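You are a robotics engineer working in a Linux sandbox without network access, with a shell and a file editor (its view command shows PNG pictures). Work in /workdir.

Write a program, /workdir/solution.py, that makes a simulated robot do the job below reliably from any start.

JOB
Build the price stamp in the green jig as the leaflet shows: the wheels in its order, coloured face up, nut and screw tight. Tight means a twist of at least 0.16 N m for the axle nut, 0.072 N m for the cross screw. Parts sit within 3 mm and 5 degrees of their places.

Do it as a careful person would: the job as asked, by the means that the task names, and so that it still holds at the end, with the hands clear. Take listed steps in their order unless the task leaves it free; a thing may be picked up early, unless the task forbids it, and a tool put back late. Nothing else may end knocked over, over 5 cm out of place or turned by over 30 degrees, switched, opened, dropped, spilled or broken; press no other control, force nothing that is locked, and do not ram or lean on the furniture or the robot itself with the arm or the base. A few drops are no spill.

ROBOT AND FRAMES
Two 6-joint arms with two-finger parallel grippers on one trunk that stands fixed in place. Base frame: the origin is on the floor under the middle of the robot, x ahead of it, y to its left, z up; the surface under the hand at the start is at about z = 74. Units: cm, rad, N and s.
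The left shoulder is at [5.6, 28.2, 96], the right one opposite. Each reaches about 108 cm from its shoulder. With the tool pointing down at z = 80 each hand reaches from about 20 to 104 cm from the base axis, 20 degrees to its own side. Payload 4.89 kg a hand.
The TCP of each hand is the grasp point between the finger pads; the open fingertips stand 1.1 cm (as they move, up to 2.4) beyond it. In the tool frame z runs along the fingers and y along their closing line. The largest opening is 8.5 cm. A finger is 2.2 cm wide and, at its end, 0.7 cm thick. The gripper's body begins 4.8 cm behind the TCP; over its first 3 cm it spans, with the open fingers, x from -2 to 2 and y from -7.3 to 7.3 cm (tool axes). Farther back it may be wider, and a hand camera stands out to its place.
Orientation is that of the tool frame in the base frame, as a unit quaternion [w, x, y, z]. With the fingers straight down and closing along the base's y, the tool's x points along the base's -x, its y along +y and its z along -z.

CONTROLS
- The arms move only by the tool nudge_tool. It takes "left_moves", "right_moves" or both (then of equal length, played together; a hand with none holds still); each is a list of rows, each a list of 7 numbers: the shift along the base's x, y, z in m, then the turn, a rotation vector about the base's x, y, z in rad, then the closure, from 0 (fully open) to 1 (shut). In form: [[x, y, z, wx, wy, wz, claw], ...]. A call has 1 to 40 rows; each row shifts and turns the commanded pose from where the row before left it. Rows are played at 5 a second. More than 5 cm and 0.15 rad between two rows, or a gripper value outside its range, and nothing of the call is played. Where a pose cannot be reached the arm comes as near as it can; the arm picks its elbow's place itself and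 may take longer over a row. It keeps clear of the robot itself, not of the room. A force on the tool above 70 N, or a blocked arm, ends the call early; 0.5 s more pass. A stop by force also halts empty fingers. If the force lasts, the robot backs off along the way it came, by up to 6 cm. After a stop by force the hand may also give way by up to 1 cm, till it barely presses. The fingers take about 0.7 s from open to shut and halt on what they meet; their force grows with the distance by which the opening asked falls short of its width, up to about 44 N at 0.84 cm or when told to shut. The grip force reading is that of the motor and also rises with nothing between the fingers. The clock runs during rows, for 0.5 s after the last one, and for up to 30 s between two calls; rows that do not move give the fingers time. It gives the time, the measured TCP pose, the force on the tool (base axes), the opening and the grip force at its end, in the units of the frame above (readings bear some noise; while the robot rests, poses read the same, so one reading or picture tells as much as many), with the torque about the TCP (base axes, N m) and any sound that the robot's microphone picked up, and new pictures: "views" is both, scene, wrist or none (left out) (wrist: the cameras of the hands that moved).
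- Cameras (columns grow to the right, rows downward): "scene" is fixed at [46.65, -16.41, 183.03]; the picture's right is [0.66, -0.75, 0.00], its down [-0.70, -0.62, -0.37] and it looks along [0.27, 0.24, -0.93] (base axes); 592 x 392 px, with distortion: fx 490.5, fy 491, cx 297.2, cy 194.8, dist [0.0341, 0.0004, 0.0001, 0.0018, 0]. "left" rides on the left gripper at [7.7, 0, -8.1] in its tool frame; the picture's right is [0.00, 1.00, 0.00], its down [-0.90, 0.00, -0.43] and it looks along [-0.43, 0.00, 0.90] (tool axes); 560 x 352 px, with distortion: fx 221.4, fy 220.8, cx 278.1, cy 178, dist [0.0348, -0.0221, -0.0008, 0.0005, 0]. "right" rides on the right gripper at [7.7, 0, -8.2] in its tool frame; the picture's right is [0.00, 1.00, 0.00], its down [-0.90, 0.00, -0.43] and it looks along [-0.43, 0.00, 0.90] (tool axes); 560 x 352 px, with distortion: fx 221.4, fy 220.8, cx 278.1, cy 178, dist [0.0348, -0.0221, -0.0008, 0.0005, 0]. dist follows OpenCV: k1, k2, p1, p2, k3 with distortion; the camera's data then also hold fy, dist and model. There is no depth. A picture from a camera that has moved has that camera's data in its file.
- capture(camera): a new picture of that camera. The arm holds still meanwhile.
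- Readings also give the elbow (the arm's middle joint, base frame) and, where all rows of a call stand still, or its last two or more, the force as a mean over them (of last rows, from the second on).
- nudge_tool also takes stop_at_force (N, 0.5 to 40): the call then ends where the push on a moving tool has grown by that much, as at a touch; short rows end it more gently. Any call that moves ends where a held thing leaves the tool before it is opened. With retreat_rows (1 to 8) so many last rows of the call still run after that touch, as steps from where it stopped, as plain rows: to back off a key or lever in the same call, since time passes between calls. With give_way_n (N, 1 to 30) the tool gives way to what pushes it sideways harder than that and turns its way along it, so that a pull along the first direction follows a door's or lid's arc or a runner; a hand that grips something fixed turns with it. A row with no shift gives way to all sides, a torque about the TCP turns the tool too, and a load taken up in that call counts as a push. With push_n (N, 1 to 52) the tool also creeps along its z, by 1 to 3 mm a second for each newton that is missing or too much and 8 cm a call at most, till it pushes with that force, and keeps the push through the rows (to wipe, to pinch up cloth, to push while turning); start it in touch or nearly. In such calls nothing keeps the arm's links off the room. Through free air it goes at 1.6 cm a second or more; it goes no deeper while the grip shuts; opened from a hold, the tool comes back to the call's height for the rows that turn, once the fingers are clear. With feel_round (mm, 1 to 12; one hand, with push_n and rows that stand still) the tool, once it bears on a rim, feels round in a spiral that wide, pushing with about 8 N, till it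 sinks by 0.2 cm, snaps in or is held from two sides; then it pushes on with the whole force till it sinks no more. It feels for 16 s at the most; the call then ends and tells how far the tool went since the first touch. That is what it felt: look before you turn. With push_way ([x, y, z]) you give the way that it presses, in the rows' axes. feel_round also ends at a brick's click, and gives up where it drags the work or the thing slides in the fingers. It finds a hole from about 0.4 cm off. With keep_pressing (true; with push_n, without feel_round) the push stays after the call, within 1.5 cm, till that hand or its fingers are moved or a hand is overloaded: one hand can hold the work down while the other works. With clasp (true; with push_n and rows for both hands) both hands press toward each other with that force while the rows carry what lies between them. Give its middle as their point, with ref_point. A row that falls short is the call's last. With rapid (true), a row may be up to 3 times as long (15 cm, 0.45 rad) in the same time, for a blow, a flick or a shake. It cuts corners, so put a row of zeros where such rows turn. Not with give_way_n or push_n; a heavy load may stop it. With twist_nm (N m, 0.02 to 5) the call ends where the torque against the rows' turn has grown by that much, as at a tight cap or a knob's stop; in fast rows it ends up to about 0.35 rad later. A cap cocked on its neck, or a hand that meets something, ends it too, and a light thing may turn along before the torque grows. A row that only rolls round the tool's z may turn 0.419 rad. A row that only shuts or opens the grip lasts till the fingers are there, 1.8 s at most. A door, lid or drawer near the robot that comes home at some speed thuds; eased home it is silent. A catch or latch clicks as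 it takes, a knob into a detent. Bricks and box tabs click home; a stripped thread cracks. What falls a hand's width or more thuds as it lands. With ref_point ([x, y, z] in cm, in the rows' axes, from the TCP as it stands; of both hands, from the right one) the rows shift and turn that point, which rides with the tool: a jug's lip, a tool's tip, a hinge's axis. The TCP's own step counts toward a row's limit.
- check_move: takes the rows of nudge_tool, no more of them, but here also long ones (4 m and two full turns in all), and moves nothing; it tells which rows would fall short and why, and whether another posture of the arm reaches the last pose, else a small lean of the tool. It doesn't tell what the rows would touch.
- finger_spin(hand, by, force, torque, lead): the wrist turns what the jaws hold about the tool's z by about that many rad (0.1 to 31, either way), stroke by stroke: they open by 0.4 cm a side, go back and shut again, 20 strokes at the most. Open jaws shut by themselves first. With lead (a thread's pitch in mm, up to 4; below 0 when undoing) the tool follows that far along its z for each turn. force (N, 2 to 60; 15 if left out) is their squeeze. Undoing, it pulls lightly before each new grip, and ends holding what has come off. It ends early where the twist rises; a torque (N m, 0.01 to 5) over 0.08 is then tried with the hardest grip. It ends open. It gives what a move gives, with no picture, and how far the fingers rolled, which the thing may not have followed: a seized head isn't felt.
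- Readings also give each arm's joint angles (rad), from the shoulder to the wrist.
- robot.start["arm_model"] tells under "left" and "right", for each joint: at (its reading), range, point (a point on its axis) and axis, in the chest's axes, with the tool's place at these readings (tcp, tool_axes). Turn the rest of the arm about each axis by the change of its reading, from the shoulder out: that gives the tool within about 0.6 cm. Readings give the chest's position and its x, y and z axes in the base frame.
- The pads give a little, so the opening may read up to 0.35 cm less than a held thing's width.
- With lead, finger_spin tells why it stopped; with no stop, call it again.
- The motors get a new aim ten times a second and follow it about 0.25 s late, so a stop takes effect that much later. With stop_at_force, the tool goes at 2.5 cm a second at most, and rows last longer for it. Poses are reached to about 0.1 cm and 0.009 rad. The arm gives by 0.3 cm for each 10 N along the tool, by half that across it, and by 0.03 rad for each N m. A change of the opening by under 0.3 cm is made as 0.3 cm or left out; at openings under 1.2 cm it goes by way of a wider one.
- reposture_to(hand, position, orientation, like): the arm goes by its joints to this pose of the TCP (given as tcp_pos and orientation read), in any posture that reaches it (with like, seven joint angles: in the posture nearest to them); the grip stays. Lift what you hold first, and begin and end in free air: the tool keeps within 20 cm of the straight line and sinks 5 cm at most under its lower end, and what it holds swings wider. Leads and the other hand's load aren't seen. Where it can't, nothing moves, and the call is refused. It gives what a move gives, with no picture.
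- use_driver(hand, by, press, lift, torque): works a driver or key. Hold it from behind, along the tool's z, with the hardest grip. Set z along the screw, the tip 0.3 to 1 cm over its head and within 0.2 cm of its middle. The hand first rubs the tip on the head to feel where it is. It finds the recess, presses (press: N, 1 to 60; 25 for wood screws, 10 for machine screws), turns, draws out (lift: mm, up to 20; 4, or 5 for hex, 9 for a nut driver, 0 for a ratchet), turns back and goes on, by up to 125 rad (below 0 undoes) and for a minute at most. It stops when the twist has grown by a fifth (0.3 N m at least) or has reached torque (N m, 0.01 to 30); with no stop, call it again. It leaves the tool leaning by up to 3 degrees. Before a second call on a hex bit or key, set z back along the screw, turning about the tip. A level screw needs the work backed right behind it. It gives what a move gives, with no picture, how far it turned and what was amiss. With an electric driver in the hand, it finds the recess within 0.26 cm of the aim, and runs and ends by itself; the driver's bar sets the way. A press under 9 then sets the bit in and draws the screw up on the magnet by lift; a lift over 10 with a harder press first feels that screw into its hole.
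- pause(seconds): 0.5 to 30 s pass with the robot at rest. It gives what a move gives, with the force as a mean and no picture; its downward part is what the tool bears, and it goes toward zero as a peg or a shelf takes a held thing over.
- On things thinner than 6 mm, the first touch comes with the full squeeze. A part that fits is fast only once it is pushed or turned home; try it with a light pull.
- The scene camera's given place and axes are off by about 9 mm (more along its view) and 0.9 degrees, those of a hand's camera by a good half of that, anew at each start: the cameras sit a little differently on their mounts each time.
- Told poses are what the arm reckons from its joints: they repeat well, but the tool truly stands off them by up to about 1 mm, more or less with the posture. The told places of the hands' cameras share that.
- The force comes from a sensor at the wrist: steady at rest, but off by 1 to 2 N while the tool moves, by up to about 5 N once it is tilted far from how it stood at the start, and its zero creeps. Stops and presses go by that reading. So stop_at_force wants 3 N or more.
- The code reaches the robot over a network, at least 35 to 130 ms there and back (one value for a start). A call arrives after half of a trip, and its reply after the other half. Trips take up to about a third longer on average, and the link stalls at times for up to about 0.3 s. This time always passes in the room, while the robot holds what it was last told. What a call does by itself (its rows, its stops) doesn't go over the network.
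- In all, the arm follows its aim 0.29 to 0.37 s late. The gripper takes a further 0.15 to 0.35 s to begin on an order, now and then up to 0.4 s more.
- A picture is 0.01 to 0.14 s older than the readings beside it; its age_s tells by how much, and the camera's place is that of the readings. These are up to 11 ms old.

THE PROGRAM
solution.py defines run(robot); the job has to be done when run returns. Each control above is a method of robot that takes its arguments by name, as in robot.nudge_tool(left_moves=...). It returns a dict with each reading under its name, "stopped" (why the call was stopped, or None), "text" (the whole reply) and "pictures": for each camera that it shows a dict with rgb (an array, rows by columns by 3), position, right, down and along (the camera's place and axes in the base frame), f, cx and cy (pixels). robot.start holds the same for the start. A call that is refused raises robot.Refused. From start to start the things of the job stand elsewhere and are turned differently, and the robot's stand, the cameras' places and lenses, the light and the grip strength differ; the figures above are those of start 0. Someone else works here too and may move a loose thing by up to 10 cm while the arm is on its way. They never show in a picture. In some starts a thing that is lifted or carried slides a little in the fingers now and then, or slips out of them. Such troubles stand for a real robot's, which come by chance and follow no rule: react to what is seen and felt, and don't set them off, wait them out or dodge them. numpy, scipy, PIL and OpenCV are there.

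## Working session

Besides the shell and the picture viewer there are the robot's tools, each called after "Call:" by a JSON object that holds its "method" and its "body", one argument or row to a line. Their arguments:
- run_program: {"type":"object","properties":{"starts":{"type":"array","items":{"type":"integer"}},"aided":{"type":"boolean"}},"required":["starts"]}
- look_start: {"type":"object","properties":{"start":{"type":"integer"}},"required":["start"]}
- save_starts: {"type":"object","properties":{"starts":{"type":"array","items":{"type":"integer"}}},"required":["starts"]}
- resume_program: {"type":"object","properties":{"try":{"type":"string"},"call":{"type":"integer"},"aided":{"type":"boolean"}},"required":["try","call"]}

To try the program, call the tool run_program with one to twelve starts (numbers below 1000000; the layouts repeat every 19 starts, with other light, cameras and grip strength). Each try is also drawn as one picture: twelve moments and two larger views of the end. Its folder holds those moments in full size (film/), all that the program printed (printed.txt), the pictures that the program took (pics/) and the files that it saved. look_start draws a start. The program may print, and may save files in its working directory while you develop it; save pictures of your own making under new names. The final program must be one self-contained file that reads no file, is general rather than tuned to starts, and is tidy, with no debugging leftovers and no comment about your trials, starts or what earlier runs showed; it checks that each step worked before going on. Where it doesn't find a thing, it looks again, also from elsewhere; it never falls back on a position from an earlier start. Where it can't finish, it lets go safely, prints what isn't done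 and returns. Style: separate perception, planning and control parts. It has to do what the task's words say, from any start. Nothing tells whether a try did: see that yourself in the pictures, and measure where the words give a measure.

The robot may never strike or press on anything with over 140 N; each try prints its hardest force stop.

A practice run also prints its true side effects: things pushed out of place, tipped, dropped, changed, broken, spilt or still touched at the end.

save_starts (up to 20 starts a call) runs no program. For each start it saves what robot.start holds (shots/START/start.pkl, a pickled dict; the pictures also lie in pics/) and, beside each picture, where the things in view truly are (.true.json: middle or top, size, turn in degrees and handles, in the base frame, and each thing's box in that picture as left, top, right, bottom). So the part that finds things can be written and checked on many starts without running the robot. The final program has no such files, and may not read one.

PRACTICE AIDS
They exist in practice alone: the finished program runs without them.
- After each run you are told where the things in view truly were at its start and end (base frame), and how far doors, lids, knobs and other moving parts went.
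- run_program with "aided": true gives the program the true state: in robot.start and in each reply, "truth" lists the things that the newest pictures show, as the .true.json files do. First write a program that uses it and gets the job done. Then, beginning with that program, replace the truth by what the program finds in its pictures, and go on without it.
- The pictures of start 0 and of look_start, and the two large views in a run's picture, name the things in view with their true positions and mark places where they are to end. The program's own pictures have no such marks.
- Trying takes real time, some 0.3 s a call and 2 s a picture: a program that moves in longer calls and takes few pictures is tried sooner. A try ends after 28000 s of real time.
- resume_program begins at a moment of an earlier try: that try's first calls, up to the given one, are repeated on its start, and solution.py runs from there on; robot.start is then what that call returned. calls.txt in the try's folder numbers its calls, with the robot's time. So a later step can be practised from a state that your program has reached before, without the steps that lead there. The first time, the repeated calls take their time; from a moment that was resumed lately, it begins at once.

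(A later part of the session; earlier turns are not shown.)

```bash
cd /workdir && ls dev tmp | head -100 && wc -l dev/p*.py && cat dev/mk.sh && cat tmp/dbg.py
```

```text
dev:
explib.py
mk.sh
p0_geometry.py
p1_camera.py
p2_solids.py
p3_models.py
p4_fitting.py
p5_finding.py
p5z_parts.py
p6_kinematics.py
p7_planning.py
p8_arm.py
p9_control.py
sub.py
util.py
view.py
xlib.py

tmp:
_all.py
a.png
b.png
c1.py
cal.pkl
dbg.py
e1.py
e2.py
e3.py
e4.py
e5.py
e6.py
e7.py
e8.py
leaf.pkl
m0.pkl
m0.png
m1.png
m2.png
m5.pkl
m6.pkl
meas.py
o1
o2
t1.py
t10.py
t11.py
t12.py
t13.py
t14.py
t15.py
t16.py
t17.py
t18.py
t19.py
t2.py
t20.py
t21.py
t22.py
t23.py
t24.py
t25.py
t26.py
t3.py
t4.py
t5.py
t6.py
t7.py
t8.py
t9.py
   81 dev/p0_geometry.py
   75 dev/p1_camera.py
  115 dev/p2_solids.py
   63 dev/p3_models.py
  187 dev/p4_fitting.py
  161 dev/p5_finding.py
  254 dev/p5z_parts.py
   77 dev/p6_kinematics.py
  289 dev/p7_planning.py
  141 dev/p8_arm.py
  411 dev/p9_control.py
 1854 total
#!/bin/bash
# mk.sh tail.py : parts + an experiment -> solution.py
cd /workdir; cat dev/p[0-9]*_*.py "$@" > solution.py; python3 -c "import ast;ast.parse(open('/workdir/solution.py').read())"


# ---- dev logging (not part of the final program)
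import pickle, time, builtins, traceback
np.set_printoptions(precision=2,suppress=True,linewidth=200)
_log=open('log.txt','w'); _S={'t':0,'truth':{},'n':0,'views':[]}
def LOG(*a): builtins.print('%6.0f #%d'%(_S['t'],_S['n']),*a,file=_log,flush=True)
def print(*a): builtins.print(*a); LOG('PRINT',*a)
def show(F): return '%s y%.1f l%.1f'%(F[:3,3],np.degrees(yaw_of(F)),np.degrees(lean_of(F)))
def showt(T): h,s=split_axes(T[:3,:3]); return '%s h%.0f t%.0f'%(T[:3,3],np.degrees(h),np.degrees(norm(s)))
class Rec:
    def __init__(s,robot): s.r=robot; s.start=robot.start; s.Refused=robot.Refused
    def __getattr__(s,k):
        def f(**kw):
            r=getattr(s.r,k)(**kw); _S['n']+=1; _S['t']=r.get('t',_S['t'])
            st=r.get('stopped')
            if st and 'changed by as much' not in st: LOG('   STOP',k,st[:150])
            for line in r.get('text','').split('\n'):
                if any(w in line.lower() for w in ('sound','heard','thud','click','crack','short')): LOG('   TEXT',line[:200])
            if k=='finger_spin':
                h=kw['hand']; LOG('   spin',r.get('fingers rolled'),r.get('strokes'),r[h+'_tcp_pos'],r[h+'_wrist_force'],r[h+'_torque'])
            if r.get('truth'): _S['truth']=r['truth']
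            return r
        return f
def wrapm(owner,name,after=None,before=None):
    old=getattr(owner,name) if not isinstance(owner,dict) else owner[name]
    static=not isinstance(owner,dict) and isinstance(owner.__dict__[name],staticmethod)
    def new(*a,**k):
        if before: before(*a,**k)
        t0=time.process_time()
        r=old(*a,**k)
        _S['dt']=time.process_time()-t0
        if after: after(r,*a,**k)
        return r
    if isinstance(owner,dict): owner[name]=new
    else: setattr(owner,name,staticmethod(new) if static else new)
def near_truth(p):
    if not _S['truth']: return ''
    t=min(_S['truth'],key=lambda t:norm(np.array(t['centre'])-p)); return '| true %s %s y%s l%s'%(t['name'],t['centre'],t['yaw'],t['tilt'])
def _look(v,arm):
    v.hand=arm.hand; v.n=_S['n']
    pickle.dump(dict(rgb=np.clip(v.rgb,0,255).astype(np.uint8),tool=v.tool,opening=v.opening,focal=v.focal,centre=v.centre,dist=v.dist,true=v.mount.true,told=v.mount.told,load=arm.load and arm.load.frame,truth=_S['truth']),open('w%04d.pkl'%v.n,'wb'))
_G=globals()
wrapm(Arm,'look',_look)
wrapm(Arm,'take',lambda r,a,p,s,f:LOG('  took',a.hand,a.opening,'gf',a.reading('gripper_force')),lambda a,p,s,f:LOG('  at',showt(a.tool)))
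wrapm(Arm,'lower',lambda r,a,b,w:LOG('    lower','touch' if r else 'free',a.tool[:3,3],'over last %.2f'%(a.tool[2,3]-w[-1]) if w else '','op',a.opening))
wrapm(Scout,'get_bearings',lambda r,s:LOG('jig',show(s.room.jig.frame),'%.2f'%s.room.jig.support,'easel',show(s.room.easels[0].frame),'walls',[round(o,1) for n,o in s.room.walls]))
wrapm(Scout,'read_leaflet',lambda r,s:LOG('order',r))
wrapm(Scout,'survey',lambda r,s,*a:LOG('survey',a,[v.n for v in s.survey_views]))
wrapm(Kind,'grounded',lambda r,k,vs,*a:LOG(' seen',k.name,show(r.frame),'s%.2f'%r.support,[v.n for v in vs],near_truth(r.middle)))
wrapm(HandleBlock,'grounded',lambda r,k,vs,*a:LOG(' seen',k.name,show(r.frame),'s%.2f'%r.support,[v.n for v in vs],near_truth(r.middle)))
wrapm(Kind,'refit',lambda r,k,vs,f,b,sp=None:sp and sp[0]==.1 and LOG('  again',(r.frame-f)[:3,3],'s%.2f'%r.support))
wrapm(Scout,'check',lambda r,s,p,*a:LOG('  check',show(r[0].frame),'off',offset_between(p.frame,r[0].frame)[:3],'s%.2f'%r[0].support,[v.n for v in r[1]],near_truth(r[0].middle)))
wrapm(_G,'candidates',lambda r,k,vs,*a:LOG(' leads',k.name,len(vs),[(np.round(b.middle[:2]).tolist(),round(b.support,2)) for b in r[:4]],'%.0fs'%_S['dt']))
wrapm(_G,'plan_grasp',lambda g,room,arms,step,plate,part,cl:LOG(' grasp',g.arm.hand,showt(g.tool),'w',g.pinch.width,'direct' if g.direct else 'STAGE','leeway %.2f'%Rig(g.arm,g.pinch.opening).leeway(g.tool,np.vstack([room.points(part),cl])),len(cl),'%.1fs'%_S['dt']))
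wrapm(_G,'plan_laying',lambda r,*a:LOG(' lay at',showt(r),'%.1fs'%_S['dt']))
wrapm(_G,'refit_held',lambda r,v,l:LOG('  held',v.n,(r.frame-l.frame)[:3,3],np.degrees(rotvec(r.frame[:3,:3]@l.frame[:3,:3].T)),'s%.2f'%r.support))
wrapm(Builder,'aim',lambda r,b,step,arm:LOG('  goal',showt(r),'seat',show(r@arm.load.frame)))
wrapm(Builder,'persist',None,lambda b,step,m:LOG('STEP',step.kind.name,'' if m else 'aside'))
_run=run
def run(robot):
    try: _run(Rec(robot))
    except Exception: LOG(traceback.format_exc()); raise
```

```bash
cd /workdir && cat dev/p7_planning.py
```

```text
# ======================================================================================
# Planning: keeping clear of things
# ======================================================================================

CRUISE = TABLE + 11.0
MARGIN = 1.0
FULL_OPENING = 8.51


class Setback(Exception):
    """A step did not work out."""


@functools.lru_cache(maxsize=256)
def hand_bulk(opening):
    """The hand with the housing of its camera."""
    return Shape([*hand_shape(opening).solids, prism(rectangle(-5.8, 10.3, -2.6, 2.6), -13, -7.4)])


class Rig:
    """An arm as it is to move: its links, its hand at some opening, and its load in the tool frame."""

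    def __init__(self, arm, opening, load=None):
        self.arm, self.linkage, self.load = arm, arm.linkage, load
        self.shape = hand_bulk(round(opening, 1))
        self.hull = np.vstack([self.shape.corners, self.shape.points[::15], *([load.points[::5]] if load else [])])

    def spheres(self, tool):
        """Centres and radii that cover it all, or None out of reach."""
        links = self.linkage.posture(tool)
        return links and (np.vstack([links[0], apply(tool, self.hull)]), np.append(links[1], np.zeros(len(self.hull))))

    def raised(self, tool, level=CRUISE):
        return shifted(tool, EZ * max(0.0, level - apply(tool, self.hull)[:, 2].min()))

    def leeway(self, tool, points, with_load=False):
        """How far the hand stays from the points as it comes straight down to the pose."""
        gaps = [9.0]
        points = points[np.linalg.norm(points - tool[:3, 3], axis=1) < 17]
        for height in (0, 1.5, 3, 5, 8) if len(points) else ():
            local = apply(inverse(shifted(tool, EZ * height)), points)
            gaps.append(-self.shape.depth(local).max())
            if with_load:
                gaps.append(-self.load.shape.depth(apply(inverse(self.load.frame), local)).max())
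        return min(gaps)


class Room:
    """What stands in the arms' way. All but walls, leaflet and arms stays under the cruising height."""

    def __init__(self):
        self.jig, self.walls, self.easels = None, [], []
        self.parked = {}
        self.stamp = []
        self.strays = {}

    def bodies(self, but=None):
        return [body for body in (self.jig, *self.stamp, *self.strays.values()) if body and body is not but]

    def points(self, but=None):
        return np.vstack([np.zeros((0, 3)), *(body.points[::2] for body in self.bodies(but))])

    def blockers(self, but=None):
        return self.easels + self.bodies(but)

    def holds(self, point):
        """Whether a point lies in the work area round the jig."""
        x, y, _ = apply(inverse(self.jig.frame), point)
        return -70 < x < 70 and -42 < y < 45 and all(point @ normal < offset for normal, offset in self.walls)

    def clearance(self, rig, tool):
        """How far all of the rig stays from the walls, the leaflet and the other arm, which is parked."""
        spheres = rig.spheres(tool)
        if not spheres:
            return -math.inf
        centres, radii = spheres
        gaps = [offset - centres @ normal for normal, offset in self.walls]
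        gaps += [-easel.shape.depth(apply(inverse(easel.frame), centres)) for easel in self.easels]
        gaps += [(cdist(centres, others) - sizes).min(1) - 2
                 for arm, (others, sizes) in self.parked.items() if arm is not rig.arm]
        return min((float((gap - radii).min()) for gap in gaps), default=math.inf)

    def admits(self, rig, tool):
        return min(self.clearance(rig, tool), self.clearance(rig, rig.raised(tool))) > MARGIN

    def route(self, rig, start, goal):
        """Waypoints: up to the cruising height, across, drawing back where need be, and down."""
        least = min(MARGIN, self.clearance(rig, start) - 0.3, self.clearance(rig, goal) - 0.3)
        for extra, back, on in sorted(itertools.product((0, 3, 8), (0, 8, 16, 26), (0, 8, 16, 26)), key=sum):
            first, last = rig.raised(start, CRUISE + extra), rig.raised(goal, CRUISE + extra)
            across = [first, shifted(first, -EX * back), shifted(last, -EX * on), last]
            legs = [rig.linkage.between(a, b, 3.0, 0.2) for a, b in itertools.pairwise([start, *across, goal])]
            if (all(rig.raised(tool)[2, 3] < tool[2, 3] + 0.7 for leg in legs[1:-1] for tool in leg)
                    and all(self.clearance(rig, tool) >= max(least, -1) for leg in legs for tool in leg[:-1])):
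                return [*across, goal]
        raise Setback("the arm has no clear way")


# ======================================================================================
# Planning: where to look from
# ======================================================================================

def viewpoint(room, arm, target, heading, distance, tilt=0.0, level=TABLE + 4):
    """A clear pose in which the camera aims at the target, leaning as far as the reach demands; or None."""
    rig, camera = Rig(arm, FULL_OPENING), arm.mount.true
    across = rot(EZ * arm.linkage.bearing(pose(target, DOWN)))[:, 1]
    for lean, extra in itertools.product((0, 12, 24, 36), (0, 5)):
        axes = rot(across * -rad(lean)) @ tool_axes(heading, tilt)
        tool = rig.raised(pose(target - axes @ apply(camera, EZ * (distance + extra)), axes), level)
        eye = apply(tool, camera[:3, 3])
        if (room.admits(rig, tool) and rig.leeway(tool, room.points()) > 1.5
                and not any(easel.hides(eye, np.array([target]), 0.5)[0] for easel in room.easels)):
            return tool
    return None


def close_viewpoints(room, arm, target, distance, first, blockers):
    """Two poses that show the target from well apart, or None; first is the heading that is tried first."""
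    tools, sights = [], []
    for turn in (0, 70, -70, 35, -35, 105, -105, 140, -140):
        tool = viewpoint(room, arm, target, first + rad(turn), distance)
        if tool is None:
            continue
        eye = apply(tool, arm.mount.true[:3, 3])
        apart = all(unit(eye - target) @ sight < math.cos(rad(19)) for sight in sights)
        if apart and not any(body.hides(eye, np.array([target]), 0.6)[0] for body in blockers):
            tools.append(tool)
            sights.append(unit(eye - target))
        if len(tools) == 2:
            return tools
    return None


# ======================================================================================
# Planning: the steps of the job, and how to hold each part
# ======================================================================================

@dataclass
class Pinch:
    """A way to hold a part: where the fingertips go in its frame, and the tool's headings there."""
    point: tuple
    width: float
    opening: float
    headings: tuple = tuple(range(0, 360, 15))
    on_floor: bool = False

    def tool(self, heading, tilt):
        """The tool's pose in the part's frame. A tilted hand holds with the lower corners of its pads."""
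        axes = tool_axes(heading, tilt)
        along = min(0.85, 2 * abs(tilt))
        tips = self.point - axes[:, 0] * math.copysign(along, tilt) + EZ * (1.1 - along) * abs(math.sin(tilt))
        return pose(tips - axes[:, 2] * fingertip(self.width), axes)


BY_AXLE = Pinch((0, 0, 5.8), 0.8, 3.0)
BY_BLOCK = Pinch((0, 0, 3.6), 2.6, 4.5, (0, 180))
BY_BLOCK_ENDS = Pinch((0, 0, 4.5), 3.2, 5.0, (90, 270))
BY_WHEEL = Pinch((0, 0, 0.15), 3.95, 5.1)
BY_SPACER = Pinch((0, 0, 0.04), 2.55, 3.6)
BY_COVER = Pinch((2.3, 0, 0.04), 3.0, 4.2, (0, 180))
BY_NUT = Pinch((0, 0, 0.3), 2.78, 3.9)
BY_SHANK = Pinch((-0.81, 0, 0), 0.42, 1.4, (180,), True)
BY_HEAD = Pinch((0.69, 0, 0), 0.87, 1.8, (0, 180), True)
BY_LENGTH = Pinch((0, 0, 0), 1.79, 2.8, (90, 270), True)
BY_HEAD_FROM_ABOVE = Pinch((0, 0, SHANK + 0.05), 0.87, 1.8)
BY_KNOB = Pinch((6.3, 0, 2.3), 2.7, 4.4, (0, 180))


@dataclass
class Step:
    """A part and its seat. Positions are in the frame of the axle plate as it lies in the jig."""
    kind: Kind
    pinches: tuple
    seat: tuple
    ledges: tuple
    aside: tuple
    heading: float = None

    def goal(self, plate, held):
        """The tool's pose with the part in its seat; a round part is turned to suit the hand."""
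        seat = plate @ pose(self.seat)
        if self.heading is not None:
            turn = yaw_of(plate) + self.heading - split_axes((seat @ inverse(held))[:3, :3])[0]
            seat = seat @ level_pose((0, 0, 0), turn)
        return seat @ inverse(held)

    def hover(self, plate, goal):
        """The pose in which one picture shows both the part and where it goes."""
        return shifted(goal, plate[:3, :3] @ self.aside + EZ * (self.ledges[0] + 0.6))


def assembly_steps(wheel_order):
    """The leaflet's steps. Ledges are the heights over a seat at which a part may catch on its way down."""
    def on_axle(kind, pinch, height, aside=(3, 0, 0), heading=0.0):
        ledges = tuple(top - height for top in (AXLE, AXLE - 1.85) if top > height + 0.3)
        return Step(kind, (pinch,), (0, 0, height), ledges, aside, heading)

    steps = [Step(AXLE_PLATE, (BY_AXLE,), (0, 0, 0), (0.35,), (0, 0, 1.6)),
             Step(HANDLE_BLOCK, (BY_BLOCK, BY_BLOCK_ENDS), (BLOCK_X, 0, PLATE), (0.82,), (0, 0, 2.0))]
    height = PLATE + 0.02
    for tint in wheel_order:
        steps += [on_axle(WHEELS[tint], BY_WHEEL, height), on_axle(SPACER_RING, BY_SPACER, height + WHEEL)]
        height += WHEEL + SPACER + 0.015
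    return steps[:-1] + [
        on_axle(COVER_PLATE, BY_COVER, COVER_SEAT, (0, -3.5, 0.2), None),
        on_axle(AXLE_NUT, BY_NUT, AXLE - 0.68, (0, 3, 0), math.pi / 2),
        Step(CROSS_SCREW, (BY_SHANK, BY_HEAD, BY_LENGTH), (BLOCK_X, 0, COVER_SEAT + COVER - 0.82), (0.82, 0.49),
             (0, 1.5, 0), math.pi / 2)]


@dataclass
class Grasp:
    """An arm's pose at a part. A direct one serves to fit the part; others only to lay it down elsewhere."""
    arm: object
    pinch: Pinch
    tool: np.ndarray
    direct: bool


def serves(room, step, plate, rig, pinch):
    """Whether the rig can fit its load as it holds it."""
    if pinch is not step.pinches[0]:
        return False
    if step.kind is CROSS_SCREW:
        return rig.arm.hand == "right" and lean_of(rig.load.frame @ pose(rotation=DOWN)) < 0.01
    goal = step.goal(plate, rig.load.frame)
    hover = step.hover(plate, goal)
    return (lean_of(goal @ pose(rotation=DOWN)) < rad(19 if step.kind is HANDLE_BLOCK else 5)
            and all(room.admits(rig, tool) and rig.linkage.spare(tool) > 1.5 for tool in (goal, hover)))


def plan_grasp(room, arms, step, plate, part, clutter):
    """The best grasp: clear of things, upright, and fit for the step if there is such a one."""
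    points = np.vstack([room.points(part), clutter])
    options = []
    for arm, pinch in itertools.product(arms, step.pinches):
        for heading, tilt in itertools.product(pinch.headings, (0, 10, -10, 18, -18, 27, -27, 36, -36)):
            tool = part.frame @ pinch.tool(rad(heading), rad(tilt))
            if arm.linkage.spare(tool) > 1.2 and lean_of(tool @ pose(rotation=DOWN)) < rad(40):
                held = inverse(tool) @ part.frame
                direct = abs(tilt) < 19 and serves(room, step, plate, Rig(arm, pinch.width, Body(part.shape, held)), pinch)
                cost = (2.5 * (not direct) + abs(tilt) / 25 + 0.15 * abs(arm.linkage.roll(tool))
                        + 0.4 * (arm is not arms[0]) + 0.3 * (step.kind is AXLE_PLATE and heading != 0))
                options.append((cost, Grasp(arm, pinch, tool, direct)))
    best, least = None, 14.0
    for cost, grasp in sorted(options, key=lambda option: option[0]):
        rig = Rig(grasp.arm, grasp.pinch.opening)
        if cost < least and room.admits(rig, grasp.tool):
            leeway = rig.leeway(grasp.tool, points)
            cost += 1.2 * max(0.0, 1.2 - leeway) + 10 * max(0.0, 0.3 - leeway)
            if cost < least:
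                best, least = grasp, cost
    if best is None:
        raise Setback(f"the {step.kind.name} lies where no hand can take it")
    return best


def plan_laying(room, rig, kind, clutter):
    """The tool's pose with its load at rest on a free spot in front of the jig."""
    points = np.vstack([room.points(), clutter])
    tree, options = cKDTree(points[:, :2]), []
    turns = (-90, -120, -60) if kind is CROSS_SCREW else (0, 30, -30)
    for x, y, turn in itertools.product(range(-12, 20, 2), range(-13, -30, -2), (*turns, *range(60, 330, 30))):
        place = room.jig.frame @ pose((x, y, 0)) @ level_pose((0, 0, 0), rad(turn + 15 * (kind is CROSS_SCREW))) @ kind.at_rest
        tool = place @ inverse(rig.load.frame)
        free = tree.query(apply(place, rig.load.shape.corners[::6])[:, :2])[0].min()
        cost = (max(0.0, 5 - free) + math.hypot(x - 5, y + 16) / 20 + 0.7 * (turn not in turns)
                + 0.1 * abs(rig.linkage.roll(tool)))
        options.append((cost, tool))
    for _, tool in sorted(options, key=lambda option: option[0]):
        if room.admits(rig, tool) and rig.leeway(tool, points, with_load=True) > 1:
            return tool
    raise Setback(f"there is no free spot for the {kind.name}")


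def plan_handover(room):
    """The right hand's pose as it offers the screw, head first, to the left."""
    axes = tool_axes(rad(-90), rad(-45))
    return pose(apply(room.jig.frame, (12, -19, 13)) - axes[:, 2] * fingertip(BY_SHANK.width), axes)


def plan_taking(giver, held):
    """The left hand's pose along the offered screw, with its fingertips at the underside of the head."""
    along = -(giver @ inverse(BY_SHANK.tool(math.pi, 0)) @ SCREW_AT_REST)[:3, 2]
    back = unit(-EX + along * along[0])
    tips = apply(giver @ held @ SCREW_AT_REST, (0, 0, SHANK))
    return pose(tips - along * fingertip(BY_HEAD.width), np.column_stack([back, np.cross(along, back), along]))
```

```bash
cd /workdir && cat dev/p8_arm.py dev/p9_control.py | head -c 29000
```

```text
# ======================================================================================
# Control: one arm
# ======================================================================================

class Arm:
    def __init__(self, robot, hand):
        self.robot, self.hand, self.reply = robot, hand, robot.start
        chest = pose(robot.start["chest position"], np.transpose(robot.start["chest axes"]))
        self.linkage = Linkage(robot.start["arm_model"][hand], chest)
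        self.mount = Mount(self.tool, robot.start["pictures"][hand])
        self.side = 1 if hand == "left" else -1
        self.closure = 0.0
        self.load, self.load_width, self.lost_at = None, 0.0, None

    def reading(self, name):
        return np.array(self.reply[f"{self.hand}_{name}"], float)

    @property
    def tool(self):
        w, x, y, z = self.reading("orientation")
        return pose(self.reading("tcp_pos"), Rotation.from_quat([x, y, z, w]).as_matrix())

    @property
    def opening(self):
        return float(self.reading("opening"))

    @property
    def rig(self):
        return Rig(self, self.opening, self.load)

    def play(self, steps, **options):
        """Plays steps of [shift in cm, turn]; tells whether they were stopped."""
        rows = [[*(float(v) / 100 for v in step[:3]), *map(float, step[3:]), self.closure] for step in steps]
        for first in range(0, len(rows), 40):
            self.reply = self.robot.nudge_tool(**{f"{self.hand}_moves": rows[first:first + 40]}, **options)
            if self.load and self.opening < 0.55 * self.load_width:
                self.load, self.lost_at = None, self.tool[:3, 3]
                raise Setback("the part slipped out of the fingers")
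            if self.reply["stopped"]:
                return True
        return False

    def feel(self, *goals, stride=0.4, turn=0.12, **options):
        """Goes straight from goal to goal; tells whether it was stopped."""
        way = [self.tool]
        for goal in goals:
            if norm(offset_between(way[-1], goal)) > 1e-4:
                way += self.linkage.between(way[-1], goal, stride, turn)
        steps = [[*(b[:3, 3] - a[:3, 3]), *rotvec(b[:3, :3] @ a[:3, :3].T)] for a, b in itertools.pairwise(way)]
        return self.play(steps + [np.zeros(6)], **options)

    def move(self, *goals, stride=4.0, **options):
        """Goes through free air."""
        if self.feel(*goals, stride=stride, **options) or norm((self.tool - goals[-1])[:3, 3]) > 1.0:
            raise Setback(f"the {self.hand} arm was held up on its way")

    def settle(self, goal, tolerance=0.025):
        """Goes to a goal close by and works off the error that the joints' friction leaves."""
        for _ in range(4):
            self.feel(goal, stride=1.0)
            if norm((self.tool - goal)[:2, 3]) < tolerance:
                break

    def lower(self, bottom, wary):
        """Goes straight down till it touches, slowly round the wary heights; tells whether it touched."""
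        height, steps = self.tool[2, 3], []
        while height > bottom + 0.01:
            slow = any(-0.25 < height - level < 0.7 for level in wary)
            steps.append(min(0.1 if slow else 0.35, height - bottom))
            height -= steps[-1]
        return self.play([[0, 0, -step, 0, 0, 0] for step in [*steps, 0]], stop_at_force=4)

    def lift(self, height, stride=1.0):
        self.feel(shifted(self.tool, EZ * height), stride=stride)

    def grip(self, opening):
        self.load = None
        closure = float(np.clip(1 - opening / FULL_OPENING, 0, 1))
        if closure != self.closure:
            self.closure = closure
            self.play(np.zeros((3, 6)))

    def take(self, pinch, shape, frame):
        """Shuts the fingers on a part at that pose and checks its width."""
        self.grip(0)
        if abs(self.opening - pinch.width) > 0.12 + 0.06 * pinch.width:
            self.grip(max(pinch.opening, self.opening + 0.8))
            raise Setback("the fingers did not shut on the part as planned")
        self.load, self.load_width = Body(shape, inverse(self.tool) @ frame), self.opening

    def release(self):
        self.grip(self.opening + 0.9)

    def spin(self, lead, torque):
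        """Turns what lies between the fingers for a while; tells whether the twist rose to the torque."""
        self.load = None
        self.reply = self.robot.finger_spin(hand=self.hand, by=16.0, force=20, torque=torque, lead=lead)
        self.closure = 1 - self.opening / FULL_OPENING
        return "torque asked for" in (self.reply["stopped"] or "")

    def look(self):
        picture = self.robot.capture(camera=self.hand)["pictures"][self.hand]
        return View(picture, self.mount, self.reading("tcp_pos"), self.opening)


class Pilot:
    """Moves one arm at a time through the room, with the other one parked."""

    def __init__(self, arms, room):
        self.arms, self.room, self.busy = arms, room, set(arms)
        self.rests = {arm: pose((42, 33 * arm.side, 102), DOWN) for arm in arms}
        room.parked = {arm: Rig(arm, FULL_OPENING).spheres(self.rests[arm]) for arm in arms}

    def nearest_first(self, point):
        return sorted(self.arms, key=lambda arm: norm(arm.linkage.base - point) - 10 * (arm in self.busy))

    def park(self, arm):
        if arm in self.busy:
            arm.move(*self.room.route(arm.rig, arm.tool, self.rests[arm]))
            self.busy.remove(arm)

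    def travel(self, arm, goal):
        for other in self.arms:
            if other is not arm:
                self.park(other)
        self.busy.add(arm)
        *across, last = self.room.route(arm.rig, arm.tool, goal)
        if across[-1][2, 3] < last[2, 3] + 1.5:
            arm.move(*across, last)
        else:
            arm.move(*across)
            arm.move(last, stride=0.5, stop_at_force=8)

    def view_from(self, arm, tool):
        if arm.opening < FULL_OPENING - 0.5:
            arm.move(arm.rig.raised(arm.tool), stride=2.0)
            arm.grip(FULL_OPENING)
        self.travel(arm, tool)
        return arm.look()


# ======================================================================================
# Control: looking round
# ======================================================================================

# Where each hand surveys from: offsets from the jig's middle, heading and tilt (degrees)
SURVEY = {"left": [(-25, 0, 0, 0), (-2, 3, 0, 0), (-2, 28, 0, 0), (8, 35, 15, 20), (-25, 28, 0, 0), (-20, 30, 75, 20)],
          "right": [(-25, -5, 0, 0), (-2, -8, 0, 0), (-2, -28, 0, 0), (8, -38, 0, 20), (-2, -46, 0, 0), (-25, -35, 0, 0)]}
# How the jig is viewed for calibration: heading, tilt, distance, and aim to the side
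CALIBRATION = [(0, 0, 32, 0), (0, 0, 23, -10), (0, 0, 23, 10), (0, 25, 26, 0),
               (60, 0, 23, 0), (100, 0, 30, 0), (-60, 0, 23, 0), (-100, 0, 30, 0)]


class Scout:
    """Takes the cameras round and finds things with them."""

    def __init__(self, pilot):
        self.pilot, self.room, self.arms = pilot, pilot.room, pilot.arms
        self.survey_views, self.taken = [], []

    def get_bearings(self):
        """Finds the jig, the leaflet and the walls, and calibrates both cameras on the jig."""
        views, jig, leaflet = [], None, None
        for x, y, z in ((48, 24, 104), (44, 14, 110), (54, 30, 108)):
            for arm in self.arms:
                for tool in (pose((x, y * arm.side, z), DOWN),
                             pose((x + 4, y * arm.side, z), tool_axes(rad(-15 * arm.side), rad(28)))):
                    views.append(self.pilot.view_from(arm, tool))
            jig = find_jig(views) if jig is None else jig
            leaflet = None if jig is None else find_leaflet(views[1::2], jig)
            if leaflet is not None:
                break
        else:
            raise Setback("the jig and its leaflet were not found")
        self.room.jig, self.room.easels = Body(JIG_SHAPE, jig), [Body(EASEL_SHAPE, leaflet)]
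        for arm in reversed(self.arms):
            views += self.calibrate(arm)
        self.room.easels = [Body(EASEL_SHAPE, fit(views, LEAFLET_SHAPE, leaflet, (2, 2, 0.1, 0.005, 0, 0.1),
                                                  reaches=(8, 6, 4, 3, 2, 2)).frame)]
        walls = (find_wall(views, self.room.jig.frame, outward, np.arange(near, far, 0.3), self.room.easels)
                 for outward, near, far in ((-EX, 35, 85), (EY, 20, 60)))
        self.room.walls = [(normal, offset - 1) for normal, offset in filter(None, walls)]

    def calibrate(self, arm):
        views = []
        for further in (0, 4):
            middle = apply(self.room.jig.frame, (5, 0, 1))
            tools = (viewpoint(self.room, arm, middle + EY * aside, rad(heading), distance + further, rad(tilt), CRUISE + 1)
                     for heading, tilt, distance, aside in CALIBRATION)
            views += [self.pilot.view_from(arm, tool) for tool in tools if tool is not None]
            jig = calibrate(views, self.room.jig.frame) if len(views) > 3 else None
            if jig and jig.support > 0.5:
                self.room.jig = jig
                return views
        raise Setback(f"the {arm.hand} camera could not be calibrated on the jig")

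    def read_leaflet(self):
        leaflet, arm = self.room.easels[0].frame, self.arms[0]
        for heading, distance in ((0, 36), (-15, 32), (15, 42)):
            tool = viewpoint(self.room, arm, apply(leaflet @ SHEET, (3, 17, 1)), rad(heading), distance, rad(30), CRUISE)
            if tool is not None:
                view = self.pilot.view_from(arm, tool)
                order = read_wheel_order([view], fit([view], LEAFLET_SHAPE, leaflet, (1, 1, 0.1, 0.005, 0, 0.05)).frame)
                if order:
                    return order
        raise Setback("the order of the wheels could not be read from the leaflet")

    def survey(self, height=98.0, shift=(0.0, 0.0)):
        middle = apply(self.room.jig.frame, (5, 0, 0))[:2] + shift
        self.survey_views, self.taken = [], []
        for arm in sorted(self.arms, key=lambda arm: arm not in self.pilot.busy):
            for x, y, heading, tilt in SURVEY[arm.hand]:
                tools = (pose((*(middle + (x - back, y - arm.side * back)), height), tool_axes(rad(heading), rad(tilt)))
                         for back in (0, 4, 8, 12))
                tool = next((tool for tool in tools if self.room.admits(Rig(arm, FULL_OPENING), tool)), None)
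                if tool is not None:
                    self.survey_views.append(self.pilot.view_from(arm, tool))

    def close_views(self, target, distance, blockers, heading=None):
        for arm in self.pilot.nearest_first(target):
            first = arm.linkage.bearing(pose(target, DOWN)) - rad(35) if heading is None else heading
            tools = close_viewpoints(self.room, arm, target, distance, first, blockers)
            if tools:
                return [self.pilot.view_from(arm, tool) for tool in tools]
        return []

    def inspect(self, kind, lead, follow=True):
        """Looks closely at a lead, and round it if the part has been moved; gives (part, views) or None."""
        blockers = self.room.blockers(self.room.strays.get(kind))
        views = self.close_views(lead.middle, kind.distance, all_but_jig(blockers))
        if not views:
            return None
        part = kind.grounded(views, kind.examine(views, kind.seed(lead.frame), blockers).frame, blockers)
        if part.support > kind.least_support:
            return part, views
        nearby = candidates(kind, views[-1:], blockers, self.room.holds, 4) if follow else []
        if nearby and nearby[0].support > kind.least_support - 0.1:
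            return self.inspect(kind, nearby[0], False)
        return None

    def searches(self, kind, near):
        """Sets of views to search, with what stood in them and is gone: near a point, then ever new surveys."""
        if near is not None:
            yield self.close_views(np.array([*near[:2], TABLE + 1.0]), 28, []), []
        if kind is not CROSS_SCREW:
            yield self.survey_views, self.taken
        for height, shift in ((93, (0, 0)), (99, (-7, 6)), (91, (5, -6))):
            self.survey(height, shift)
            yield self.survey_views, []

    def find(self, kind, lead=None, near=None):
        """A loose part of that kind, and the close views that show it."""
        found = lead and self.inspect(kind, lead)
        searches = self.searches(kind, near)
        while not found:
            views, gone = next(searches, (None, None))
            if views is None:
                raise Setback(f"no {kind.name} was found")
            blockers = self.room.blockers(self.room.strays.get(kind)) + gone
            leads = [body for body in candidates(kind, views, blockers, self.room.holds)[:4] if body.support > 0.33]
            found = next(filter(None, (self.inspect(kind, body) for body in leads)), None)
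        if kind in self.room.strays:
            self.room.strays[kind] = found[0]
        return found

    def check(self, part, rise=0.0):
        """Where a part of the stamp truly sits; it is sought up to that far above its pose."""
        blockers = self.room.blockers(part)
        views = self.close_views(part.middle, 21, [], yaw_of(self.room.jig.frame) + rad(55))
        shifts = shift_grid(0.15, 0.15, np.arange(-0.15, rise + 0.2, 0.15))
        guess = best_guesses(views, part.shape, [part.frame], shifts, blockers=blockers)[0]
        return fit(views, part.shape, guess, (0.2, 0.2, 0.2, 0.02, 0.02, 0.1), blockers=blockers), views


# ======================================================================================
# Control: building the stamp
# ======================================================================================

ATTEMPTS = 8
NUT_TWIST, SCREW_TWIST = 0.22, 0.1
PECKS = [np.array([radius * math.cos(angle), radius * math.sin(angle), 0])
         for radius, start in ((1, 0), (1.73, 30), (2, 0)) for angle in np.radians(start + np.array([0, 180, 60, 240, 120, 300]))]


class Builder:
    def __init__(self, robot):
        self.left, self.right = self.arms = [Arm(robot, hand) for hand in ("left", "right")]
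        self.room = Room()
        self.pilot = Pilot(self.arms, self.room)
        self.scout = Scout(self.pilot)
        self.plate = None
        self.undone = ["the whole stamp"]

    def build(self):
        self.scout.get_bearings()
        steps = assembly_steps(self.scout.read_leaflet())
        self.undone = [step.kind.name for step in steps] + ["squaring the handle"]
        self.plate = self.room.jig.frame @ pose((0, 0, JIG_TOP + 0.02))
        self.scout.survey()
        self.clear_the_jig(*steps[:2])
        for step in steps:
            self.persist(step, self.mount)
            if step.kind is AXLE_NUT:
                self.tighten(BY_NUT, 0.8, 1.25, NUT_TWIST)
            elif step.kind is CROSS_SCREW:
                self.tighten(BY_HEAD_FROM_ABOVE, 0.56, 0.8, SCREW_TWIST)
            self.undone.pop(0)
        self.square_handle()
        self.undone.pop(0)

    def clear_the_jig(self, plate_step, block_step):
        """Notes where the two tall parts stand, and takes the block away if it lies on the jig."""
        for kind in (AXLE_PLATE, HANDLE_BLOCK):
            self.room.strays[kind], _ = self.scout.find(kind)
        if plate_step.kind.shape.depth(apply(inverse(self.plate), self.room.strays[HANDLE_BLOCK].points) * (1, 1, 0.05)).max() > -1.5:
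            self.persist(block_step, None)

    def persist(self, step, mount):
        """Gets a part and mounts it, or lays it aside; after a setback it is sought anew."""
        lead, near, touched = self.room.strays.get(step.kind), None, np.zeros((0, 3))
        for _ in range(ATTEMPTS):
            part, views = self.scout.find(step.kind, lead, near)
            blockers = [*self.room.easels, part]
            clutter = clutter_points(views, self.scout.survey_views, part.middle, blockers)
            lead, near = part, None
            try:
                grasp = plan_grasp(self.room, self.pilot.nearest_first(part.middle), step, self.plate, part,
                                   np.vstack([clutter, touched]))
                if not self.pick(step.kind, part, grasp):
                    touched = np.vstack([touched, self.back_off(grasp)])
                elif mount and grasp.direct:
                    return mount(step, self.hand_over() if step.kind is CROSS_SCREW else grasp.arm)
                else:
                    lead = self.lay_down(step.kind, grasp.arm)
                    if not mount:
                        return None
            except Setback as setback:
                print(f"{step.kind.name}: {setback}; trying again")
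                lead, near = self.recover(step.kind, lead)
        raise Setback(f"the {step.kind.name} could not be fitted")

    def recover(self, kind, lead):
        """Empties the hands; tells where to look for the part: (a lead, a point)."""
        near = None
        for arm in self.arms:
            if arm.load:
                with contextlib.suppress(Setback):
                    lead = self.lay_down(kind, arm)
            if arm.lost_at is not None:
                lead, near, arm.lost_at = None, arm.lost_at, None
        return lead, near

    def pick(self, kind, part, grasp):
        """Takes the part up; False if the fingers met something on their way down."""
        arm, pinch, level = grasp.arm, grasp.pinch, grasp.tool[2, 3]
        above = shifted(grasp.tool, EZ * (part.points[:, 2].max() - apply(part.frame, pinch.point)[2] + 2.2))
        self.pilot.travel(arm, Rig(arm, pinch.opening).raised(above))
        arm.grip(pinch.opening)
        self.pilot.travel(arm, above)
        arm.settle(above)
        again = kind.refit([arm.look()], part.frame, self.room.blockers(part), (0.1, 0.1, 0.02, 0, 0, 0.02))
        if again.support < 0.4 * kind.least_support or norm(again.middle - part.middle) > 0.35:
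            raise Setback("it is no longer where it was seen")
        touched = arm.lower(level - 0.35 * pinch.on_floor, [level])
        if touched and arm.tool[2, 3] > level + 0.25:
            return False
        if touched:
            arm.play([[0, 0, 0.07, 0, 0, 0]])
        arm.take(pinch, part.shape, part.frame)
        self.scout.taken.append(part)
        self.room.strays.pop(kind, None)
        arm.lift(2.0, 0.5)
        return True

    @staticmethod
    def back_off(grasp):
        """Lifts the hand off what it met; gives points there for the next plan to avoid."""
        arm, half = grasp.arm, grasp.arm.opening / 2
        tips = apply(arm.tool, [(0, side * (half + 0.35), fingertip(arm.opening)) for side in (-1, 1)])
        arm.lift(2.0)
        return tips

    def lay_down(self, kind, arm):
        """Lays the load on a free spot in front of the jig, within reach of both hands."""
        middle = apply(self.room.jig.frame, (3, -20, 0))
        clutter = clutter_points([], self.scout.survey_views, middle, self.room.easels + self.scout.taken, 24, 0.6)
        if arm.load.shape is SCREW_SHAPE:
            arm.load = Body(LYING_SCREW_SHAPE, arm.load.frame @ inverse(SCREW_AT_REST))
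        for _ in range(3):
            goal = plan_laying(self.room, arm.rig, kind, clutter)
            self.pilot.travel(arm, shifted(goal, EZ * 3))
            arm.lower(goal[2, 3] - 0.5, [goal[2, 3]])
            part = Body(kind.shape, arm.tool @ arm.load.frame)
            if arm.tool[2, 3] < goal[2, 3] + 0.8:
                break
            clutter = np.vstack([clutter, part.points])
            arm.lift(2.0)
        else:
            arm.lower(goal[2, 3] - 0.5, [goal[2, 3]])
        arm.release()
        arm.lift(2.0)
        if kind in (AXLE_PLATE, HANDLE_BLOCK):
            self.room.strays[kind] = part
        return part

    def hand_over(self):
        """The right hand offers the screw by its shank, and the left takes it by its head."""
        left, right = self.left, self.right
        self.pilot.travel(right, plan_handover(self.room))
        right.load = refit_held(right.look(), right.load)
        goal = plan_taking(right.tool, right.load.frame)
        left.grip(BY_HEAD.opening)
        self.pilot.busy.add(left)
        try:
            left.move(goal @ pose((0, 0, -14)), goal @ pose((0, 0, -5)))
            left.move(goal @ pose((0, 0, -0.9)), stride=0.5, stop_at_force=6)
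            left.settle(goal @ pose((0, 0, -0.9)))
            left.feel(goal, stride=0.1, stop_at_force=4)
            left.take(BY_HEAD, SCREW_SHAPE, right.tool @ right.load.frame @ SCREW_AT_REST)
            right.release()
            left.feel(left.tool @ pose((0, 0, -2.5)), stride=0.5)
            right.move(right.tool @ pose((0, 0, -8)))
        finally:
            left.move(goal @ pose((0, 0, -14)))
        return left

    def aim(self, step, arm):
        """From one picture of the load and the stamp: the tool's pose with the load in its seat."""
        view = arm.look()
        arm.load = refit_held(view, arm.load)

        def refit(body):
            blockers = [*self.room.blockers(body), Body(arm.load.shape, view.tool @ arm.load.frame)]
            return fit([view], body.shape, body.frame, (0.3, 0.3, 0.01, 0, 0, 0.01), blockers=blockers)

        stamp = {body.shape: body for body in self.room.stamp}
        if step.kind is AXLE_PLATE:
            plate = refit(self.room.jig).frame @ pose((0, 0, JIG_TOP + 0.02))
        elif step.kind is CROSS_SCREW:
            plate = refit(stamp[COVER_SHAPE]).frame @ pose((0, 0, -COVER_SEAT))
        else:
            plate = refit(stamp[AXLE_SHAPE]).frame
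        if step.kind is COVER_PLATE:
            x, y, _ = (refit(stamp[BLOCK_SHAPE]).frame - plate)[:3, 3]
            plate = level_pose(plate[:3, 3], math.atan2(y, x))
        return step.goal(plate, arm.load.frame)

    def mount(self, step, arm):
        """Brings the load into its seat, lets go, and checks that it sits there."""
        for _ in range(2):
            self.pilot.travel(arm, step.hover(self.plate, step.goal(self.plate, arm.load.frame)))
            goal = self.aim(step, arm)
            if arm.load.support < 0.3 or lean_of(goal @ pose(rotation=DOWN)) > rad(25):
                raise Setback("it has shifted in the fingers")
            height = self.feel_in(step, arm, goal)
            if height < 0.2 or (step.seat[0] == 0 and height < step.ledges[0] - 1):
                break
            arm.lift(2.0)
        else:
            raise Setback("it would not go in")
        seat = self.plate @ pose(step.seat)
        part = Body(arm.load.shape, level_pose(seat[:3, 3], yaw_of(arm.tool @ arm.load.frame)))
        self.room.stamp.append(part)
        if step.kind in (AXLE_NUT, CROSS_SCREW):
            part.frame[:3, 3] = (arm.tool @ arm.load.frame)[:3, 3]
            return
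        arm.release()
        arm.lift(step.ledges[0] + 1 - height, 0.7)
        seen, _ = self.scout.check(part, step.ledges[0])
        offset = offset_between(part.frame, seen.frame)
        if seen.support > 0.4 and norm(offset[:3]) < 0.27 and norm(offset[3:5]) < rad(3.5):
            part.frame = level_pose((*seen.frame[:2, 3], seat[2, 3]), yaw_of(seen.frame))
        elif seen.support > 0.4 or height > 0.2:
            self.room.stamp.pop()
            raise Setback("it does not sit in its place")
        if step.kind is AXLE_PLATE:
            self.plate = part.frame

    @staticmethod
    def feel_in(step, arm, goal):
        """Lowers the load; where it catches it is tried round about. Gives the height at which it ends."""
        level, wary = step.ledges[0] + 0.5, [goal[2, 3] + ledge for ledge in (*step.ledges, 0)]
        spot, pecks = shifted(goal, EZ * level), iter(())
        while True:
            arm.settle(spot)
            arm.lower(goal[2, 3] - 0.3, wary)
            height = (arm.tool - goal)[2, 3]
            if height < 0.2:
                return height
            if height < level - 0.2:
                entered = height < step.ledges[0] - 0.2
                level, middle = height, pose(arm.tool[:3, 3], goal[:3, :3])
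                pecks = iter(PECKS[:6] if entered and step.seat[0] == 0 else PECKS)
                pitch = 0.07 if entered else 0.12
            offset = next(pecks, None)
            if offset is None:
                return height
            arm.play([[0, 0, 0.25, 0, 0, 0]])
            spot = shifted(middle, offset * pitch + EZ * 0.25)

    def tighten(self, pinch, travel, lead, torque):
        """Screws down the part that was just set on its thread, and checks that it is home."""
        part, arm = self.room.stamp[-1], next(arm for arm in self.arms if arm.load)
        axis = level_pose(part.frame[:3, 3], split_axes(arm.tool[:3, :3])[0])
        arm.release()
        arm.settle(axis @ pinch.tool(0, 0))
        if not any(arm.spin(lead, torque) for _ in range(7)):
            raise Setback("the thread did not draw tight")
        arm.lift(3.0)
        part.frame = shifted(part.frame, -EZ * travel)
        seen, _ = self.scout.check(part, travel)
        if seen.support > 0.4 and seen.frame[2, 3] > part.frame[2, 3] + 0.3:
            raise Setback("the thread bound before it was home")

    def square_handle(self):
        """Tightening drags the block round on its pins; a pinch at the knob sets it straight again."""
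        block = next(body for body in self.room.stamp if body.shape is BLOCK_SHAPE)
        straight = level_pose(self.plate[:3, 3], yaw_of(self.room.jig.frame)) @ pose((BLOCK_X, 0, PLATE))
        for _ in range(3):
            block.frame = self.scout.check(block)[0].frame
            if abs(wrap(yaw_of(block.frame) - yaw_of(straight))) < rad(1.8):
                return
            arm, goal = self.left, straight @ BY_KNOB.tool(math.pi, 0)
            self.pilot.travel(arm, Rig(arm, BY_KNOB.opening).raised(goal))
            arm.grip(BY_KNOB.opening)
            self.pilot.travel(arm, shifted(goal, EZ * 3))
            arm.settle(shifted(goal, EZ * 3))
            arm.lower(goal[2, 3], [goal[2, 3]])
            arm.grip(0)
            arm.release()
            arm.lift(3.0)
        if abs(wrap(yaw_of(self.scout.check(block)[0].frame) - yaw_of(straight))) > rad(4):
            raise Setback("the handle block stays askew")

    def stand_back(self):
        """Sets down whatever is still held, and takes both hands out of the way."""
        for arm in self.arms:
            with contextlib.suppress(Setback):
                if arm.load:
                    arm.lower(arm.tool[2, 3] + TABLE - apply(arm.tool, arm.load.points)[:, 2].min() - 0.5, [])
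                    arm.release()
                self.pilot.park(arm)


def run(robot):
    builder = Builder(robot)
    try:
        builder.build()
        print("The stamp is built.")
    except (Setback, robot.Refused) as trouble:
        print(f"Stopped: {trouble}. Not done: {', '.join(builder.undone)}.")
    builder.stand_back()
```

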